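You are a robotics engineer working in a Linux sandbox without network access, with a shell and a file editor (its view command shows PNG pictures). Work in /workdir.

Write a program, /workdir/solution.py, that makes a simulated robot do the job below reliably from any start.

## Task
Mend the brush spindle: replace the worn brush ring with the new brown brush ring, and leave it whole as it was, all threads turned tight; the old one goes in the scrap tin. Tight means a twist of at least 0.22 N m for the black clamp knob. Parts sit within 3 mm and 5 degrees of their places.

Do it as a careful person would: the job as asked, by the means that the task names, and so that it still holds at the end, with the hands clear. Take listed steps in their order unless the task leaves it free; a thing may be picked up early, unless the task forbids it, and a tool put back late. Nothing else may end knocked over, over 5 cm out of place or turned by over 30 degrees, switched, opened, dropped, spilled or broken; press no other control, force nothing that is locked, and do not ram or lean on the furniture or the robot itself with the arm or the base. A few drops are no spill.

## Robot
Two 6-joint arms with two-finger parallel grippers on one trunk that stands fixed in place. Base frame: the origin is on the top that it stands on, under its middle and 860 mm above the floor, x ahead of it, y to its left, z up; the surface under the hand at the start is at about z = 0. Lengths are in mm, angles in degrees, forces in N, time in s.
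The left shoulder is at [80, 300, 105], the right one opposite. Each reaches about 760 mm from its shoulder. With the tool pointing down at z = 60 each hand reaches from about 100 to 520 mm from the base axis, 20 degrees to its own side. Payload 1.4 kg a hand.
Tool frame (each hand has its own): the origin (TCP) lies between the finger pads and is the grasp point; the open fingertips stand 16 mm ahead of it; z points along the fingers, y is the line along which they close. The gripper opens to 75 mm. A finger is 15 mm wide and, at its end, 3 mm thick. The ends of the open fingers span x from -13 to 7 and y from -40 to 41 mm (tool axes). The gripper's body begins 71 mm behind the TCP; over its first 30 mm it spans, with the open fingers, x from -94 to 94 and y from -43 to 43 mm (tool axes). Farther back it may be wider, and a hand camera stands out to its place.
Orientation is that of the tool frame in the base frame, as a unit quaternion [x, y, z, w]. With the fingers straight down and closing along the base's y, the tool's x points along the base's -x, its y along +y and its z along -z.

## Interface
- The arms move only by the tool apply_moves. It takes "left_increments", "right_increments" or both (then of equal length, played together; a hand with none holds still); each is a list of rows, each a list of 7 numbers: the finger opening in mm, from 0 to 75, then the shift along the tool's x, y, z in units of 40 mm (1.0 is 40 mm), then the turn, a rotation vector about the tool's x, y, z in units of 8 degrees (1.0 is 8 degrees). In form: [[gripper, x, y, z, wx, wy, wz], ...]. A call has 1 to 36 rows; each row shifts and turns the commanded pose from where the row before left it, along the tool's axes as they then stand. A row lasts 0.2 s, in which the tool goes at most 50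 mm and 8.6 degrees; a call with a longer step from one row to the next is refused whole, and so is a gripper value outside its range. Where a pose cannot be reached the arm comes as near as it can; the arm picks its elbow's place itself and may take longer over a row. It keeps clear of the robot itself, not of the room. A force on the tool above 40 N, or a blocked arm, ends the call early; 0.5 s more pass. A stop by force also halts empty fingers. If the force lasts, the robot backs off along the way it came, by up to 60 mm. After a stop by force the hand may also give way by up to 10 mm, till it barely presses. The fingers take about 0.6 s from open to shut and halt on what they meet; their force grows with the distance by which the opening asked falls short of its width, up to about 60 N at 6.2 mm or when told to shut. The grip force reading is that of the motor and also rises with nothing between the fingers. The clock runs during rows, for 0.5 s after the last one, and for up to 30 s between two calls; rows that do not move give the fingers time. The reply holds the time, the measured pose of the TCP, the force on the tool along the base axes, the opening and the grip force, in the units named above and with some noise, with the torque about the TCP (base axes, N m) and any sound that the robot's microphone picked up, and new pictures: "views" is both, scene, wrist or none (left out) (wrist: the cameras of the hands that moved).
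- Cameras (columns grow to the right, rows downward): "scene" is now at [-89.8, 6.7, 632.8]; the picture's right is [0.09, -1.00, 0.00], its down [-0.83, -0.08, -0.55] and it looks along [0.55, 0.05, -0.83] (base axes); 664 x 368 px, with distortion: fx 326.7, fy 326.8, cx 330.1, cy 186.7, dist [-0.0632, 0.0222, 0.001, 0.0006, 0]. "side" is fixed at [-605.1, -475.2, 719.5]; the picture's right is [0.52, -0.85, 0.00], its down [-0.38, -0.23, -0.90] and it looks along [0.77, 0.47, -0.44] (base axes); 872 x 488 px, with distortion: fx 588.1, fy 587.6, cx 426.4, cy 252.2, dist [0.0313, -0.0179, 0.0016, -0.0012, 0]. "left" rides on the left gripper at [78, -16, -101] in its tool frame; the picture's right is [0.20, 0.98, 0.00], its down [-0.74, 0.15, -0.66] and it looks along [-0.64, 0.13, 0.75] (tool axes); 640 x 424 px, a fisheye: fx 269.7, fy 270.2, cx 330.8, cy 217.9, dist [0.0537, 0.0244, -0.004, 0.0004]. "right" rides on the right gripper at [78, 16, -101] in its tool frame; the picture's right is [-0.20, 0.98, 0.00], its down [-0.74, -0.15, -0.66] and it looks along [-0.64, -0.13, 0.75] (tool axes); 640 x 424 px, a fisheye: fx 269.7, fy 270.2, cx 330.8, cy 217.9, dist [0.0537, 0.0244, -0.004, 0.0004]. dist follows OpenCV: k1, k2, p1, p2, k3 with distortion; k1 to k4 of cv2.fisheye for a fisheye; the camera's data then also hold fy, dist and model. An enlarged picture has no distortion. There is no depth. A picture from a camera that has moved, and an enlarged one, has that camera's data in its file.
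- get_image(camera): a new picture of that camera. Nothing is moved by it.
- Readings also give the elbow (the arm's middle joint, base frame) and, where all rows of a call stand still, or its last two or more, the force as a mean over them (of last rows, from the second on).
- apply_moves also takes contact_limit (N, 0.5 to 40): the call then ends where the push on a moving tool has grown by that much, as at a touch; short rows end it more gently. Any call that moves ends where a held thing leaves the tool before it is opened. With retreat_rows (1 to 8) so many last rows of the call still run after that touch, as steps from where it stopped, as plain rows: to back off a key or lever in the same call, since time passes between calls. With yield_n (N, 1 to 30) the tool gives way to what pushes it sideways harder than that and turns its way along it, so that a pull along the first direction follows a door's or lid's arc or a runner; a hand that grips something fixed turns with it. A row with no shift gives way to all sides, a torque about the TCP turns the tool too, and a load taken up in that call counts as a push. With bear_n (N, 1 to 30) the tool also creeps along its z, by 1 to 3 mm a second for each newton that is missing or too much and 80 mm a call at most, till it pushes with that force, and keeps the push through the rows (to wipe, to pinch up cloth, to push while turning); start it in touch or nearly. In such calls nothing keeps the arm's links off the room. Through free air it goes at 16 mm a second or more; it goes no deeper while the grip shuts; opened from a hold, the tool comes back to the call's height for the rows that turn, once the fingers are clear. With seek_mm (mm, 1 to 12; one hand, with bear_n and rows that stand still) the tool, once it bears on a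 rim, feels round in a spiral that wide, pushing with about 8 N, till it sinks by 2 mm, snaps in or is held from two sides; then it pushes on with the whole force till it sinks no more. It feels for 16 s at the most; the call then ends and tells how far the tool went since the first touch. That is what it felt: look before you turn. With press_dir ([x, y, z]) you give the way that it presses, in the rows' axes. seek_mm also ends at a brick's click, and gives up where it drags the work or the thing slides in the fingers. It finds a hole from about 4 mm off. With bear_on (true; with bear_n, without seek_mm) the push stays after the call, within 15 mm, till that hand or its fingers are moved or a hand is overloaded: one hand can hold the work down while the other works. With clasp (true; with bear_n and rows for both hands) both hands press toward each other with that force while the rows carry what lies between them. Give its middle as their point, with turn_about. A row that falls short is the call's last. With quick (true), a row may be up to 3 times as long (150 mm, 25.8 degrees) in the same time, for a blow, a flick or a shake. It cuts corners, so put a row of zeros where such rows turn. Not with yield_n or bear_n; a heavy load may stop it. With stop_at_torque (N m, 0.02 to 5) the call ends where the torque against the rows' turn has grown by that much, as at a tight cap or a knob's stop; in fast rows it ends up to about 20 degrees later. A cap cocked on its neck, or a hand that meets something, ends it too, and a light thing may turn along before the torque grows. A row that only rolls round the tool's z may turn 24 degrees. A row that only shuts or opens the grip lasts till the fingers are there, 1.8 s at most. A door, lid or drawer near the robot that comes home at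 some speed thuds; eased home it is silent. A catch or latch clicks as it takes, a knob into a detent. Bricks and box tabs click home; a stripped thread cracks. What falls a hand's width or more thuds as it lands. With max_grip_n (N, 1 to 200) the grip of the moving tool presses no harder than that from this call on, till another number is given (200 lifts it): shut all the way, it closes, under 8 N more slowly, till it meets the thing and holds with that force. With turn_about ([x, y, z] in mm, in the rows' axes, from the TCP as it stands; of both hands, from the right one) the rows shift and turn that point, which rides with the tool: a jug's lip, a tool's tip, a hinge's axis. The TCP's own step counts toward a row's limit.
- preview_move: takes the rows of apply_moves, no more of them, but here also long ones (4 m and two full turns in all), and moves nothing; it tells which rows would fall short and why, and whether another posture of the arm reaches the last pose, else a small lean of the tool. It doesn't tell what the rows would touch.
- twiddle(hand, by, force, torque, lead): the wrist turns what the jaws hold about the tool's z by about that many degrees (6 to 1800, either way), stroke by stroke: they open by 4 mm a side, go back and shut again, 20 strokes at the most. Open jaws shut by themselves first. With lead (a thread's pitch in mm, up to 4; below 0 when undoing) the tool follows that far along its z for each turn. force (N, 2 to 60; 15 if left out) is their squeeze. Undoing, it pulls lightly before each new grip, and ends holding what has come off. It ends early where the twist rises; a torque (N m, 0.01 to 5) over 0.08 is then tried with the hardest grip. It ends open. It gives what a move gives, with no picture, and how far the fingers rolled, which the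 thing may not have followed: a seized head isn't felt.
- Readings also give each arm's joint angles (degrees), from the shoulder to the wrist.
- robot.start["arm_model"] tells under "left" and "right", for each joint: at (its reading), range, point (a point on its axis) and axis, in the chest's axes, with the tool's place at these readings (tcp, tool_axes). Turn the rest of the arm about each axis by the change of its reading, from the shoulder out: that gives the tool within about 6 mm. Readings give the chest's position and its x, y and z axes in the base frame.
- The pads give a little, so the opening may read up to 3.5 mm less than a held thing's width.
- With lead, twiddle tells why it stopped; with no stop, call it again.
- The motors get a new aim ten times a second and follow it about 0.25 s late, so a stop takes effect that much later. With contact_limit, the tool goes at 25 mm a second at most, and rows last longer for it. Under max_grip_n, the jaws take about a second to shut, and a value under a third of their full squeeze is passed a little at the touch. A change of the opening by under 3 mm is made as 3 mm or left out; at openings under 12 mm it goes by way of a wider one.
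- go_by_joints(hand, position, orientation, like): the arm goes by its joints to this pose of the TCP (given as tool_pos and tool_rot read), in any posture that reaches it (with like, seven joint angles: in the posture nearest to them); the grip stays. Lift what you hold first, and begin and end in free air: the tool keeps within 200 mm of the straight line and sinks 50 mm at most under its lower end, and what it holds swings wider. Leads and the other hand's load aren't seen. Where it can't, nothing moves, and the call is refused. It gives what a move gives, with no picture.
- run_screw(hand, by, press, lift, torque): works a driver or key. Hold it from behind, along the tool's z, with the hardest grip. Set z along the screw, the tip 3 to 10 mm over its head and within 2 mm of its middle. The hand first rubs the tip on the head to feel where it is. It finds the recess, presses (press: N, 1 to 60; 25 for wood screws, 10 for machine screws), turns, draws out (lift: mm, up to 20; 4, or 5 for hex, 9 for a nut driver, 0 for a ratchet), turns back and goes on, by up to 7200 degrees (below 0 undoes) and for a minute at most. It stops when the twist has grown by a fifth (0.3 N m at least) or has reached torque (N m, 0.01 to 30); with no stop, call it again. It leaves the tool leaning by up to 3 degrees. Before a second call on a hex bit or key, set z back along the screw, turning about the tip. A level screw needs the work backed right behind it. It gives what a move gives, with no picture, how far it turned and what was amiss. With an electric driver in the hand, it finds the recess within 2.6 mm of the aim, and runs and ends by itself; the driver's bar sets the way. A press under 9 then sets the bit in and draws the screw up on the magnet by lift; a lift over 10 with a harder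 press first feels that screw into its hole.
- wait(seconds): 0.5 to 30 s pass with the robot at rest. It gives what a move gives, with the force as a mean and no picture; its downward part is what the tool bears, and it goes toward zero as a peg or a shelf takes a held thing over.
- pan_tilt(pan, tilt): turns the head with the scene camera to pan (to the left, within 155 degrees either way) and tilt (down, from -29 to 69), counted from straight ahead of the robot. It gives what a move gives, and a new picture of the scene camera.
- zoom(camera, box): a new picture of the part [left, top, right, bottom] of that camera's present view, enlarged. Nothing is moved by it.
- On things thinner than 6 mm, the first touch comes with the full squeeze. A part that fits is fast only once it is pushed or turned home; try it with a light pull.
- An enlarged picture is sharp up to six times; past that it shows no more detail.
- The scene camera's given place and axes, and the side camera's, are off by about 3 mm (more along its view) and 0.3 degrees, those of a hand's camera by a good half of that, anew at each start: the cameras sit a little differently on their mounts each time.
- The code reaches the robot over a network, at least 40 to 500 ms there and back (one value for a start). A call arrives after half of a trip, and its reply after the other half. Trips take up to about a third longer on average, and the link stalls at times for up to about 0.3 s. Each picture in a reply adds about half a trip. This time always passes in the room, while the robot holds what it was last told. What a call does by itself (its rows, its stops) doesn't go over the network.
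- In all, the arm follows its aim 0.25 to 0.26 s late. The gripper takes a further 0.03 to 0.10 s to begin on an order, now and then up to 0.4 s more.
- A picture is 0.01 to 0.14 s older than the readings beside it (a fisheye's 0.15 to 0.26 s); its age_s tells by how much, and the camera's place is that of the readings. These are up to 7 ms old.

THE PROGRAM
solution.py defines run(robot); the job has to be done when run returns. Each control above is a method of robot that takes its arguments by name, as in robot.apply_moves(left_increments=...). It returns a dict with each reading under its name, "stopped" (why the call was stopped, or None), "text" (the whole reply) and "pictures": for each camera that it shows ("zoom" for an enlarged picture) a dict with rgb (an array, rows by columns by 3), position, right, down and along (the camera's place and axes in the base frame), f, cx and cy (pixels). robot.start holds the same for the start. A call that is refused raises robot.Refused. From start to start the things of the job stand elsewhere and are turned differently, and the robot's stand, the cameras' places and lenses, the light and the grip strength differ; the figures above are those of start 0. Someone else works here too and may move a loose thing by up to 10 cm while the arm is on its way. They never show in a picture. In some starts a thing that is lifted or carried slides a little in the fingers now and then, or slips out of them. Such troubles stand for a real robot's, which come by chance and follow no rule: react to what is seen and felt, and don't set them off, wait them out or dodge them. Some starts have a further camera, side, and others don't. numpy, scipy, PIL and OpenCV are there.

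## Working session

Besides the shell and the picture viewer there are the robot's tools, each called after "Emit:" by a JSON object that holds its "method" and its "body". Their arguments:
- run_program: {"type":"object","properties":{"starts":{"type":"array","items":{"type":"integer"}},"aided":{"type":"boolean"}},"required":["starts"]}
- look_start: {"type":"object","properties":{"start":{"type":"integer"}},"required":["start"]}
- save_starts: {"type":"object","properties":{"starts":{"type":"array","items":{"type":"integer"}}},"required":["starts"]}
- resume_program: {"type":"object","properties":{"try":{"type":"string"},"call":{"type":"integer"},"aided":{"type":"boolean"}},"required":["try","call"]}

Start 0 reads:
clock: 0.0
left_tool_pos: [397.4, 296.8, 112.3]
left_tool_rot: [0.0, 1.0, -0.002, -0.011]
left_contact_force: [-0.2, -0.3, 0.3]
left_moment: [0.01, -0.02, 0.01]
left_gripper_width: 75.0
left_grip_force: 0.0
left_joint angles: [0.4, 25.7, 0.0, 76.1, 79.5, 89.8, 0.4]
left_elbow: [193.9, 299.1, 343.1]
right_tool_pos: [397.9, -297.1, 119.0]
right_tool_rot: [-0.001, 1.0, 0.002, -0.016]
right_contact_force: [-0.2, -0.4, 0.1]
right_moment: [-0.03, -0.02, 0.02]
right_gripper_width: 75.0
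right_grip_force: 0.0
right_joint angles: [0.4, 26.4, 0.0, 73.6, 81.7, 89.8, 0.3]
right_elbow: [197.0, -298.9, 341.0]
chest position: [-0.1, -0.1, 105.1]
chest axes: [[1.0, 0.0, 0.0], [0.0, 1.0, 0.0], [0.0, 0.0, 1.0]]
head pan, tilt: [5.4, 56.4]
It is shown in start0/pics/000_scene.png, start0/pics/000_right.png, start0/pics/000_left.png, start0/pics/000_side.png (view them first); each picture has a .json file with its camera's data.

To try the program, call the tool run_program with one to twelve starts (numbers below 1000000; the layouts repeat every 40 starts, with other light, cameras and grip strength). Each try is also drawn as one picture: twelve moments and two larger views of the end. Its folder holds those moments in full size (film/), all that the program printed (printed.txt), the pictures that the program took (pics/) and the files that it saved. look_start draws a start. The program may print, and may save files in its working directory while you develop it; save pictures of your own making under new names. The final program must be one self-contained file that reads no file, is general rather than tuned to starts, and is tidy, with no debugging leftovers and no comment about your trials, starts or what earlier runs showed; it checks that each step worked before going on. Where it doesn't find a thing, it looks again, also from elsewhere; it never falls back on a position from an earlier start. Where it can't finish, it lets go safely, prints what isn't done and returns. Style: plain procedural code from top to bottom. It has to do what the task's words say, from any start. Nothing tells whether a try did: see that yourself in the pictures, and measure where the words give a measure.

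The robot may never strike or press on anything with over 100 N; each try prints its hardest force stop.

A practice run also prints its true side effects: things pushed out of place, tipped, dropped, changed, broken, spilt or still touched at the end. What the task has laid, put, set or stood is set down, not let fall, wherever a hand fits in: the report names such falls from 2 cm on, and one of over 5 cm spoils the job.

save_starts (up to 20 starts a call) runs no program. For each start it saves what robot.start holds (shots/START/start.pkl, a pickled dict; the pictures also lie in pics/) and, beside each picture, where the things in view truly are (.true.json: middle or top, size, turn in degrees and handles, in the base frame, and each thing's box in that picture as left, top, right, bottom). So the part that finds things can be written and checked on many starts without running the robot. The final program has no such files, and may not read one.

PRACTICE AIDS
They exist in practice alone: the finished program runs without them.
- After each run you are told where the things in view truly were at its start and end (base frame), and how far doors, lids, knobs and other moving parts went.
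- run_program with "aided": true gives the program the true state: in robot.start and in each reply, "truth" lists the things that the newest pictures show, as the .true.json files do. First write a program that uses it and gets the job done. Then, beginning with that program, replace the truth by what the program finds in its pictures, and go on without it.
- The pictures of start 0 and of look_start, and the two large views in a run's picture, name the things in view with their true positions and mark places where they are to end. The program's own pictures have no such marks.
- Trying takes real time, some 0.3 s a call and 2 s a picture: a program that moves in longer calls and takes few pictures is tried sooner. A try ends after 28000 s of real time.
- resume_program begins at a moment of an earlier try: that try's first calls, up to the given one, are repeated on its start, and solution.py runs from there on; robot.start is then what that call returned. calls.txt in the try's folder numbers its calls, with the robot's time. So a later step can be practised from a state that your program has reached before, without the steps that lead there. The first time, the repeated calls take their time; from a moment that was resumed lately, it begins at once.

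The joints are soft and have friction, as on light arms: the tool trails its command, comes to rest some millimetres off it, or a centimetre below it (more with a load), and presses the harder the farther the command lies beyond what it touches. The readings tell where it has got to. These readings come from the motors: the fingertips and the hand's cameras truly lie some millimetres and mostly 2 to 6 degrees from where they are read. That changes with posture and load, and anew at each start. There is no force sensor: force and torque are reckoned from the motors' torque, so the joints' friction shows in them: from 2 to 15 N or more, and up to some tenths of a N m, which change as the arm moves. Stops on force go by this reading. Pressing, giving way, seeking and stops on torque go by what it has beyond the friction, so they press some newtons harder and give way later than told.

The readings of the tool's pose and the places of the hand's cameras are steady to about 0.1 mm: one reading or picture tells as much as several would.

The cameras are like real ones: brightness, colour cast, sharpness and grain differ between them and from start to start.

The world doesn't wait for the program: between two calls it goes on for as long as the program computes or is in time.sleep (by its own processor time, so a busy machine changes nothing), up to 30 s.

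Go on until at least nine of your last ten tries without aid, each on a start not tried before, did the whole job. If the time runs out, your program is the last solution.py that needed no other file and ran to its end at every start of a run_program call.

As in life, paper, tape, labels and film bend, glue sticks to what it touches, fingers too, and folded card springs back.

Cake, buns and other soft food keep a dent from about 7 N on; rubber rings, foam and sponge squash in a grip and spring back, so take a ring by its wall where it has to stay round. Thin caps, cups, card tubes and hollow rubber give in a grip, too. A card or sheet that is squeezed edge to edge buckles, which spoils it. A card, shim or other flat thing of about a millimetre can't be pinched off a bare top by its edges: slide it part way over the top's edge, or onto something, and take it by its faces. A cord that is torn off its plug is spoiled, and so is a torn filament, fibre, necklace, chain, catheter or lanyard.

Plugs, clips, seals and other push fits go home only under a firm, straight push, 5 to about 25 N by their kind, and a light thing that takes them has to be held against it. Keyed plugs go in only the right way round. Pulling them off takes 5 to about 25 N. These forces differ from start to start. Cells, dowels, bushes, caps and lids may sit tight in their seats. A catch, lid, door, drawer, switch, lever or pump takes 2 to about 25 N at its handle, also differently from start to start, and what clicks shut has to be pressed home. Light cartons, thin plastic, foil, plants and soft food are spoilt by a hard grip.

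```bash
cd /workdir; ls -laR . | head -50; cat start0/pics/*.json | head -150; nproc; python3 -V; pip list 2>/dev/null
```

```text
.:
total 16
drwxr-xr-x  4 agent agent 4096 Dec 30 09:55 .
drwxr-xr-x 22 root  root  4096 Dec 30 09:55 ..
drwxr-xr-x  2 agent agent 4096 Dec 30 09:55 pics
drwxr-xr-x  3 agent agent 4096 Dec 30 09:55 start0

./pics:
total 8
drwxr-xr-x 2 agent agent 4096 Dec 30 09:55 .
drwxr-xr-x 4 agent agent 4096 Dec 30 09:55 ..

./start0:
total 12
drwxr-xr-x 3 agent agent 4096 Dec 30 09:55 .
drwxr-xr-x 4 agent agent 4096 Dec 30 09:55 ..
drwxr-xr-x 2 agent agent 4096 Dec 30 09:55 pics

./start0/pics:
total 1888
drwxr-xr-x 2 agent agent   4096 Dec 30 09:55 .
drwxr-xr-x 3 agent agent   4096 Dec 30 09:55 ..
-rw-r--r-- 1 agent agent    270 Jan  1  1970 000_left.json
-rw-r--r-- 1 agent agent 341192 Jan  1  1970 000_left.png
-rw-r--r-- 1 agent agent    273 Jan  1  1970 000_right.json
-rw-r--r-- 1 agent agent 382755 Jan  1  1970 000_right.png
-rw-r--r-- 1 agent agent    270 Jan  1  1970 000_scene.json
-rw-r--r-- 1 agent agent 433585 Jan  1  1970 000_scene.png
-rw-r--r-- 1 agent agent    275 Jan  1  1970 000_side.json
-rw-r--r-- 1 agent agent 743713 Jan  1  1970 000_side.png
{"position": [321.8, 281.1, 214.2], "right": [-0.2029, 0.9792, 0.0024], "down": [0.7528, 0.1545, 0.6398], "along": [0.6261, 0.1316, -0.7685], "f": 269.7, "cx": 330.8, "cy": 217.9, "fy": 270.2, "dist": [0.0537, 0.0244, -0.004, 0.0004], "model": "fisheye", "age_s": 0.178}{"position": [322.7, -281.6, 222.1], "right": [0.2012, 0.9795, -0.0019], "down": [0.7586, -0.1546, 0.6329], "along": [0.6197, -0.1288, -0.7742], "f": 269.7, "cx": 330.8, "cy": 217.9, "fy": 270.2, "dist": [0.0537, 0.0244, -0.004, 0.0004], "model": "fisheye", "age_s": 0.177}{"position": [-89.8, 6.7, 632.8], "right": [0.0946, -0.9955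, 0.0], "down": [-0.8296, -0.0789, -0.5528], "along": [0.5503, 0.0523, -0.8333], "f": 326.7, "cx": 330.1, "cy": 186.7, "fy": 326.8, "dist": [-0.0632, 0.0222, 0.001, 0.0006, 0], "model": "radial", "age_s": 0.025}{"position": [-605.1, -475.2, 719.5], "right": [0.5187, -0.855, 0.0], "down": [-0.3785, -0.2296, -0.8967], "along": [0.7666, 0.4651, -0.4427], "f": 588.1, "cx": 426.4, "cy": 252.2, "fy": 587.6, "dist": [0.0313, -0.0179, 0.0016, -0.0012, 0], "model": "radial", "age_s": 0.076}2
Python 3.13.15
```

View /workdir/start0/pics/000_scene.png

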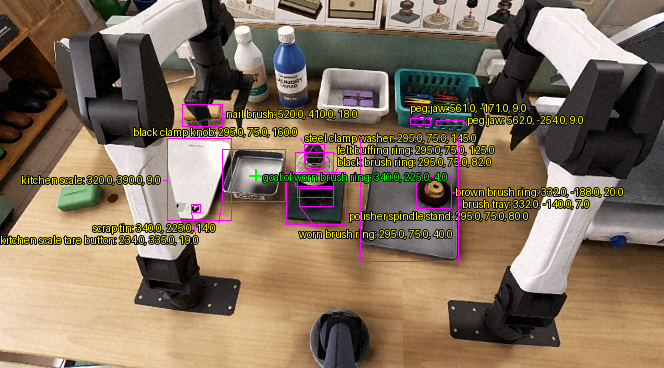

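View /workdir/start0/pics/000_right.png

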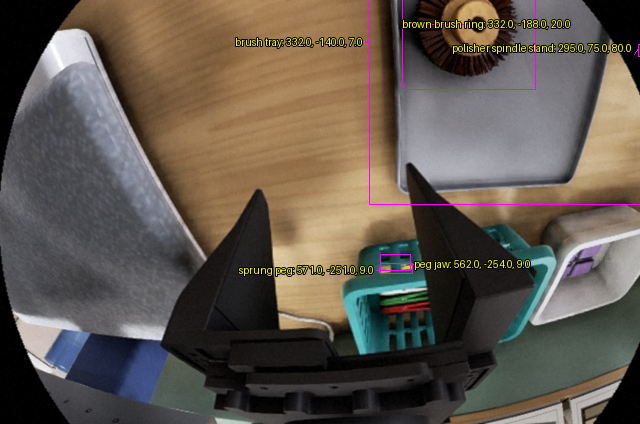

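View /workdir/start0/pics/000_left.png

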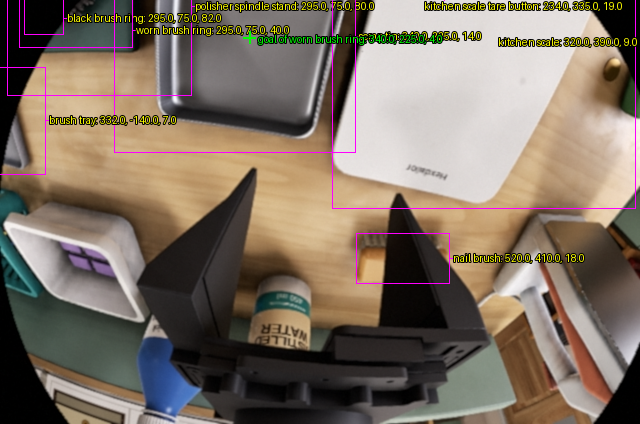

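View /workdir/start0/pics/000_side.png

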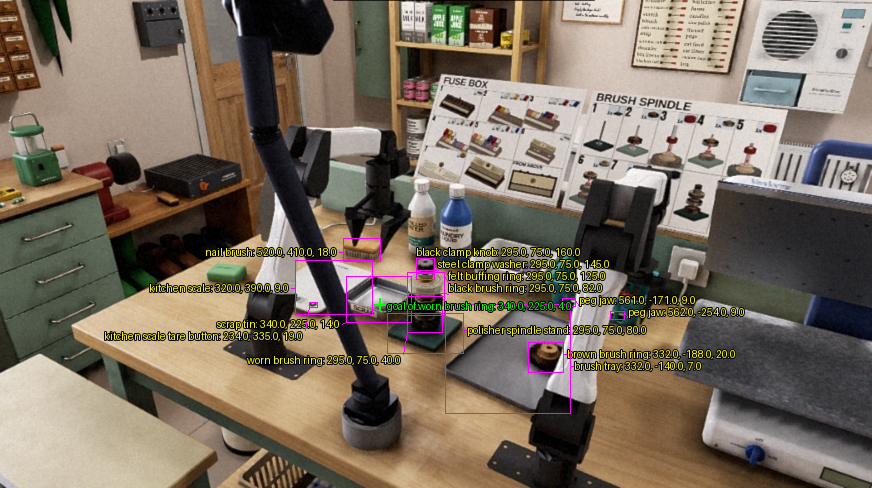

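Emit:
{"method": "save_starts", "body": {"starts": [0,1,2,3,4,5,6,7,8,9,10,11,12,13,14,15,16,17,18,19]}}

```text
shots/0: start.pkl, pics/000_scene.true.json, pics/000_right.true.json, pics/000_left.true.json, pics/000_side.true.json
shots/1: start.pkl, pics/000_scene.true.json, pics/000_right.true.json, pics/000_left.true.json, pics/000_side.true.json
shots/2: start.pkl, pics/000_scene.true.json, pics/000_right.true.json, pics/000_left.true.json, pics/000_side.true.json
shots/3: start.pkl, pics/000_scene.true.json, pics/000_right.true.json, pics/000_left.true.json, pics/000_side.true.json
shots/4: start.pkl, pics/000_scene.true.json, pics/000_right.true.json, pics/000_left.true.json, pics/000_side.true.json
shots/5: start.pkl, pics/000_scene.true.json, pics/000_right.true.json, pics/000_left.true.json, pics/000_side.true.json
shots/6: start.pkl, pics/000_scene.true.json, pics/000_right.true.json, pics/000_left.true.json, pics/000_side.true.json
shots/7: start.pkl, pics/000_scene.true.json, pics/000_right.true.json, pics/000_left.true.json, pics/000_side.true.json
shots/8: start.pkl, pics/000_scene.true.json, pics/000_right.true.json, pics/000_left.true.json, pics/000_side.true.json
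shots/9: start.pkl, pics/000_scene.true.json, pics/000_right.true.json, pics/000_left.true.json, pics/000_side.true.json
shots/10: start.pkl, pics/000_scene.true.json, pics/000_right.true.json, pics/000_left.true.json, pics/000_side.true.json
shots/11: start.pkl, pics/000_scene.true.json, pics/000_right.true.json, pics/000_left.true.json, pics/000_side.true.json
shots/12: start.pkl, pics/000_scene.true.json, pics/000_right.true.json, pics/000_left.true.json, pics/000_side.true.json
shots/13: start.pkl, pics/000_scene.true.json, pics/000_right.true.json, pics/000_left.true.json, pics/000_side.true.json
shots/14: start.pkl, pics/000_scene.true.json, pics/000_right.true.json, pics/000_left.true.json, pics/000_side.true.json
shots/15: start.pkl, pics/000_scene.true.json, pics/000_right.true.json, pics/000_left.true.json, pics/000_side.true.json
shots/16: start.pkl, pics/000_scene.true.json, pics/000_right.true.json, pics/000_left.true.json, pics/000_side.true.json
shots/17: start.pkl, pics/000_scene.true.json, pics/000_right.true.json, pics/000_left.true.json, pics/000_side.true.json
shots/18: start.pkl, pics/000_scene.true.json, pics/000_right.true.json, pics/000_left.true.json, pics/000_side.true.json
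shots/19: start.pkl, pics/000_scene.true.json, pics/000_right.true.json, pics/000_left.true.json, pics/000_side.true.json
```

```bash
cd /workdir; ls -R shots | head -40; python3 -c "
import numpy, scipy, cv2, PIL
print(numpy.__version__, scipy.__version__, cv2.__version__, PIL.__version__)"; python3 -c "import matplotlib; print(matplotlib.__version__)"; python3 -c "import torch"; python3 -c "import sklearn"; free -g; df -h .
```

```text
shots:
0
1
10
11
12
13
14
15
16
17
18
19
2
3
4
5
6
7
8
9

shots/0:
pics
start.pkl

shots/0/pics:
000_left.json
000_left.png
000_left.true.json
000_right.json
000_right.png
000_right.true.json
000_scene.json
000_scene.png
000_scene.true.json
000_side.json
000_side.png
000_side.true.json

2.3.5 1.16.1 4.12.0 12.3.0
               total        used        free      shared  buff/cache   available
Mem:               3           0           3           0           0           3
Swap:              0           0           0
Filesystem      Size  Used Avail Use% Mounted on
/dev/vda        252G  1.5G   80G   2% /Traceback (most recent call last):
  File "<string>", line 1, in <module>
    import matplotlib; print(matplotlib.__version__)
    ^^^^^^^^^^^^^^^^^
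ModuleNotFoundError: No module named 'matplotlib'
Traceback (most recent call last):
  File "<string>", line 1, in <module>
    import torch
ModuleNotFoundError: No module named 'torch'
Traceback (most recent call last):
  File "<string>", line 1, in <module>
    import sklearn
ModuleNotFoundError: No module named 'sklearn'
```

Emit:
{"method": "save_starts", "body": {"starts": [20,21,22,23,24,25,26,27,28,29,30,31,32,33,34,35,36,37,38,39]}}

```text
shots/20: start.pkl, pics/000_scene.true.json, pics/000_right.true.json, pics/000_left.true.json, pics/000_side.true.json
shots/21: start.pkl, pics/000_scene.true.json, pics/000_right.true.json, pics/000_left.true.json, pics/000_side.true.json
shots/22: start.pkl, pics/000_scene.true.json, pics/000_right.true.json, pics/000_left.true.json, pics/000_side.true.json
shots/23: start.pkl, pics/000_scene.true.json, pics/000_right.true.json, pics/000_left.true.json, pics/000_side.true.json
shots/24: start.pkl, pics/000_scene.true.json, pics/000_right.true.json, pics/000_left.true.json, pics/000_side.true.json
shots/25: start.pkl, pics/000_scene.true.json, pics/000_right.true.json, pics/000_left.true.json, pics/000_side.true.json
shots/26: start.pkl, pics/000_scene.true.json, pics/000_right.true.json, pics/000_left.true.json, pics/000_side.true.json
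shots/27: start.pkl, pics/000_scene.true.json, pics/000_right.true.json, pics/000_left.true.json, pics/000_side.true.json
shots/28: start.pkl, pics/000_scene.true.json, pics/000_right.true.json, pics/000_left.true.json, pics/000_side.true.json
shots/29: start.pkl, pics/000_scene.true.json, pics/000_right.true.json, pics/000_left.true.json, pics/000_side.true.json
shots/30: start.pkl, pics/000_scene.true.json, pics/000_right.true.json, pics/000_left.true.json, pics/000_side.true.json
shots/31: start.pkl, pics/000_scene.true.json, pics/000_right.true.json, pics/000_left.true.json, pics/000_side.true.json
shots/32: start.pkl, pics/000_scene.true.json, pics/000_right.true.json, pics/000_left.true.json, pics/000_side.true.json
shots/33: start.pkl, pics/000_scene.true.json, pics/000_right.true.json, pics/000_left.true.json, pics/000_side.true.json
shots/34: start.pkl, pics/000_scene.true.json, pics/000_right.true.json, pics/000_left.true.json, pics/000_side.true.json
shots/35: start.pkl, pics/000_scene.true.json, pics/000_right.true.json, pics/000_left.true.json, pics/000_side.true.json
shots/36: start.pkl, pics/000_scene.true.json, pics/000_right.true.json, pics/000_left.true.json, pics/000_side.true.json
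shots/37: start.pkl, pics/000_scene.true.json, pics/000_right.true.json, pics/000_left.true.json, pics/000_side.true.json
shots/38: start.pkl, pics/000_scene.true.json, pics/000_right.true.json, pics/000_left.true.json, pics/000_side.true.json
shots/39: start.pkl, pics/000_scene.true.json, pics/000_right.true.json, pics/000_left.true.json, pics/000_side.true.json
```

```bash
cd /workdir; cat shots/0/pics/000_scene.true.json; echo; python3 -c "
import pickle
d=pickle.load(open('shots/0/start.pkl','rb'))
for k,v in d.items():
    if k=='pictures':
        for c,p in v.items(): print(c,{a:(b if a!='rgb' else b.shape) for a,b in p.items()})
    else: print(k,':',v)
"
```

```text
{"time_s": 0.0, "things": [{"name": "polisher spindle stand", "centre": [295.0, 75.0, 80.0], "size": [120.0, 120.0, 159.0], "yaw": -90.0, "tilt": 0, "foot_top_z": [0.0, 159.0], "box": [286, 172, 345, 224]}, {"name": "brown brush ring", "centre": [332.0, -188.0, 20.0], "size": [75.0, 71.0, 31.0], "yaw": -96.0, "tilt": 0, "foot_top_z": [4.0, 35.0], "box": [416, 176, 451, 208]}, {"name": "black brush ring", "centre": [295.0, 75.0, 82.0], "size": [75.0, 71.0, 31.0], "yaw": -90.0, "tilt": 0, "foot_top_z": [67.0, 98.0], "box": [297, 175, 333, 197]}, {"name": "felt buffing ring", "centre": [295.0, 75.0, 125.0], "size": [75.0, 71.0, 31.0], "yaw": -90.0, "tilt": 0, "foot_top_z": [110.0, 141.0], "box": [295, 152, 333, 186]}, {"name": "steel clamp washer", "centre": [295.0, 75.0, 145.0], "size": [36.0, 34.0, 9.0], "yaw": -90.0, "tilt": 0, "foot_top_z": [141.0, 150.0], "box": [305, 157, 323, 168]}, {"name": "black clamp knob", "centre": [295.0, 75.0, 160.0], "size": [36.0, 34.0, 20.0], "yaw": -90.0, "tilt": 0, "foot_top_z": [150.0, 170.0], "box": [304, 144, 324, 163]}, {"name": "worn brush ring", "centre": [295.0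, 75.0, 40.0], "size": [75.0, 71.0, 31.0], "yaw": -90.0, "tilt": 0, "foot_top_z": [24.0, 55.0], "box": [299, 188, 333, 206]}, {"name": "scrap", "top": [340.0, 225.0, 4.0], "size": [119.0, 119.0], "yaw": -90.0}, {"name": "scrap tin", "centre": [340.0, 225.0, 14.0], "size": [125.0, 125.0, 28.0], "yaw": -90.0, "tilt": 0, "foot_top_z": [0.0, 28.0], "box": [222, 149, 285, 201]}, {"name": "kitchen scale", "centre": [320.0, 390.0, 9.0], "size": [170.0, 220.0, 18.0], "yaw": -90.0, "tilt": 0, "foot_top_z": [0.0, 18.0], "box": [167, 138, 231, 220]}, {"name": "nail brush", "centre": [520.0, 410.0, 18.0], "size": [100.0, 48.0, 36.0], "yaw": 100.0, "tilt": 0, "foot_top_z": [0.0, 36.0], "box": [182, 104, 222, 126]}, {"name": "kitchen scale tare button", "centre": [234.0, 335.0, 19.0], "handles": [[234.0, 335.0, 21.0]], "moves": "slides", "axis": [0.0, 0.0, -1.0], "now": -0.0, "shut_open": [0.0, 2.0], "box": [191, 204, 200, 212]}, {"name": "peg jaw", "centre": [562.0, -254.0, 9.0], "handles": [[557.0, -223.0, 9.0]], "moves": "turns", "axis": [0.0, 0.0, -1.0], "pivot": [566.0, -254.0, 9.0], "now": -0.0, "shut_open": [0.0, 17.0], "box": [436, 120, 463, 125]}, {"name": "brush tray", "centre": [332.0, -140.0, 7.0], "size": [200.0, 300.0, 13.0], "yaw": -96.0, "tilt": 0, "foot_top_z": [0.0, 13.0], "box": [360, 137, 458, 261]}, {"name": "sprung peg", "centre": [571.0, -251.0, 9.0], "size": [72.0, 9.0, 10.0], "yaw": 93.0, "tilt": 0, "foot_top_z": [4.0, 14.0]}, {"name": "peg jaw", "centre": [561.0, -171.0, 9.0], "handles": [[560.0, -141.0, 9.0]], "moves": "turns", "axis": [0.0, 0.0, -1.0], "pivot": [566.0, -172.0, 9.0], "now": -0.0, "shut_open": [0.0, 17.0], "box": [410, 118, 430, 124]}]}
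stopped : None
text : clock: 0.0
left_tool_pos: [397.4, 296.8, 112.3]
left_tool_rot: [0.0, 1.0, -0.002, -0.011]
left_contact_force: [-0.2, -0.3, 0.3]
left_moment: [0.01, -0.02, 0.01]
left_gripper_width: 75.0
left_grip_force: 0.0
left_joint angles: [0.4, 25.7, 0.0, 76.1, 79.5, 89.8, 0.4]
left_elbow: [193.9, 299.1, 343.1]
right_tool_pos: [397.9, -297.1, 119.0]
right_tool_rot: [-0.001, 1.0, 0.002, -0.016]
right_contact_force: [-0.2, -0.4, 0.1]
right_moment: [-0.03, -0.02, 0.02]
right_gripper_width: 75.0
right_grip_force: 0.0
right_joint angles: [0.4, 26.4, 0.0, 73.6, 81.7, 89.8, 0.3]
right_elbow: [197.0, -298.9, 341.0]
chest position: [-0.1, -0.1, 105.1]
chest axes: [[1.0, 0.0, 0.0], [0.0, 1.0, 0.0], [0.0, 0.0, 1.0]]
head pan, tilt: [5.4, 56.4]
clock : 0.0
left_tool_pos : [397.4, 296.8, 112.3]
left_tool_rot : [0.0, 1.0, -0.002, -0.011]
left_contact_force : [-0.2, -0.3, 0.3]
left_moment : [0.01, -0.02, 0.01]
left_gripper_width : 75.0
left_grip_force : 0.0
left_joint angles : [0.4, 25.7, 0.0, 76.1, 79.5, 89.8, 0.4]
left_elbow : [193.9, 299.1, 343.1]
right_tool_pos : [397.9, -297.1, 119.0]
right_tool_rot : [-0.001, 1.0, 0.002, -0.016]
right_contact_force : [-0.2, -0.4, 0.1]
right_moment : [-0.03, -0.02, 0.02]
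right_gripper_width : 75.0
right_grip_force : 0.0
right_joint angles : [0.4, 26.4, 0.0, 73.6, 81.7, 89.8, 0.3]
right_elbow : [197.0, -298.9, 341.0]
chest position : [-0.1, -0.1, 105.1]
chest axes : [[1.0, 0.0, 0.0], [0.0, 1.0, 0.0], [0.0, 0.0, 1.0]]
head pan, tilt : [5.4, 56.4]
scene {'position': array([-89.8,   6.7, 632.8]), 'right': array([ 0.0946, -0.9955,  0.    ]), 'down': array([-0.8296, -0.0789, -0.5528]), 'along': array([ 0.5503,  0.0523, -0.8333]), 'f': 326.7, 'cx': 330.1, 'cy': 186.7, 'fy': 326.8, 'dist': array([-0.0632,  0.0222,  0.001 ,  0.0006,  0.    ]), 'model': 'radial', 'age_s': 0.025, 'rgb': (368, 664, 3)}
right {'position': array([ 322.7, -281.6,  222.1]), 'right': array([ 0.2012,  0.9795, -0.0019]), 'down': array([ 0.7586, -0.1546,  0.6329]), 'along': array([ 0.6197, -0.1288, -0.7742]), 'f': 269.7, 'cx': 330.8, 'cy': 217.9, 'fy': 270.2, 'dist': array([ 0.0537,  0.0244, -0.004 ,  0.0004]), 'model': 'fisheye', 'age_s': 0.177, 'rgb': (424, 640, 3)}
left {'position': array([321.8, 281.1, 214.2]), 'right': array([-0.2029,  0.9792,  0.0024]), 'down': array([0.7528, 0.1545, 0.6398]), 'along': array([ 0.6261,  0.1316, -0.7685]), 'f': 269.7, 'cx': 330.8, 'cy': 217.9, 'fy': 270.2, 'dist': array([ 0.0537,  0.0244, -0.004 ,  0.0004]), 'model': 'fisheye', 'age_s': 0.178, 'rgb': (424, 640, 3)}
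side {'position': array([-605.1, -475.2,  719.5]), 'right': array([ 0.5187, -0.855 ,  0.    ]), 'down': array([-0.3785, -0.2296, -0.8967]), 'along': array([ 0.7666,  0.4651, -0.4427]), 'f': 588.1, 'cx': 426.4, 'cy': 252.2, 'fy': 587.6, 'dist': array([ 0.0313, -0.0179,  0.0016, -0.0012,  0.    ]), 'model': 'radial', 'age_s': 0.076, 'rgb': (488, 872, 3)}
arm_model : {'left': {'at': [0.42, 25.67, 0.01, 76.11, 79.48, 89.81, 0.39], 'range': [[-148.0, 173.0], [-88.0, 118.0], [0.0, 0.0], [2.0, 175.0], [-88.0, 88.0], [2.0, 178.0], [-118.0, 118.0]], 'point': [[60.0, 300.0, -40.9], [80.0, 299.8, 0.0], [80.0, 299.8, 0.0], [194.4, 299.0, 238.0], [446.4, 297.1, 246.7], [484.3, 296.9, 171.8], [444.0, 297.1, 137.4]], 'axis': [[0.0, 0.0, -1.0], [0.0073, 1.0, 0.0], [0.0, 0.0, 0.0], [0.0073, 1.0, 0.0], [0.0073, 1.0, 0.0], [0.9997, -0.0073, -0.0221], [0.0221, 0.0032, 0.9998]], 'slides': [False, False, False, False, False, False, False], 'tcp': [397.2, 296.7, 7.4], 'tool_axes': [[-0.9998, 0.0006, 0.0221], [0.0005, 1.0, -0.0032], [-0.0221, -0.0032, -0.9998]]}, 'right': {'at': [0.37, 26.41, 0.0, 73.59, 81.75, 89.8, 0.31], 'range': [[-148.0, 173.0], [-88.0, 118.0], [0.0, 0.0], [2.0, 175.0], [-88.0, 88.0], [2.0, 178.0], [-118.0, 118.0]], 'point': [[60.0, -300.0, -40.9], [80.0, -299.8, 0.0], [80.0, -299.8, 0.0], [197.4, -299.1, 236.5], [449.1, -297.4, 253.0], [486.3, -297.2, 177.8], [445.8, -297.4, 143.8]], 'axis': [[0.0, 0.0, 1.0], [-0.0065, 1.0, 0.0], [0.0, 0.0, 0.0], [-0.0065, 1.0, 0.0], [-0.0065, 1.0, 0.0], [-0.9995, -0.0065, 0.0306], [-0.0306, 0.0033, -0.9995]], 'slides': [False, False, False, False, False, False, False], 'tcp': [397.8, -297.0, 14.2], 'tool_axes': [[-0.9995, -0.0012, 0.0306], [-0.0011, 1.0, 0.0033], [-0.0306, 0.0033, -0.9995]]}}
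```

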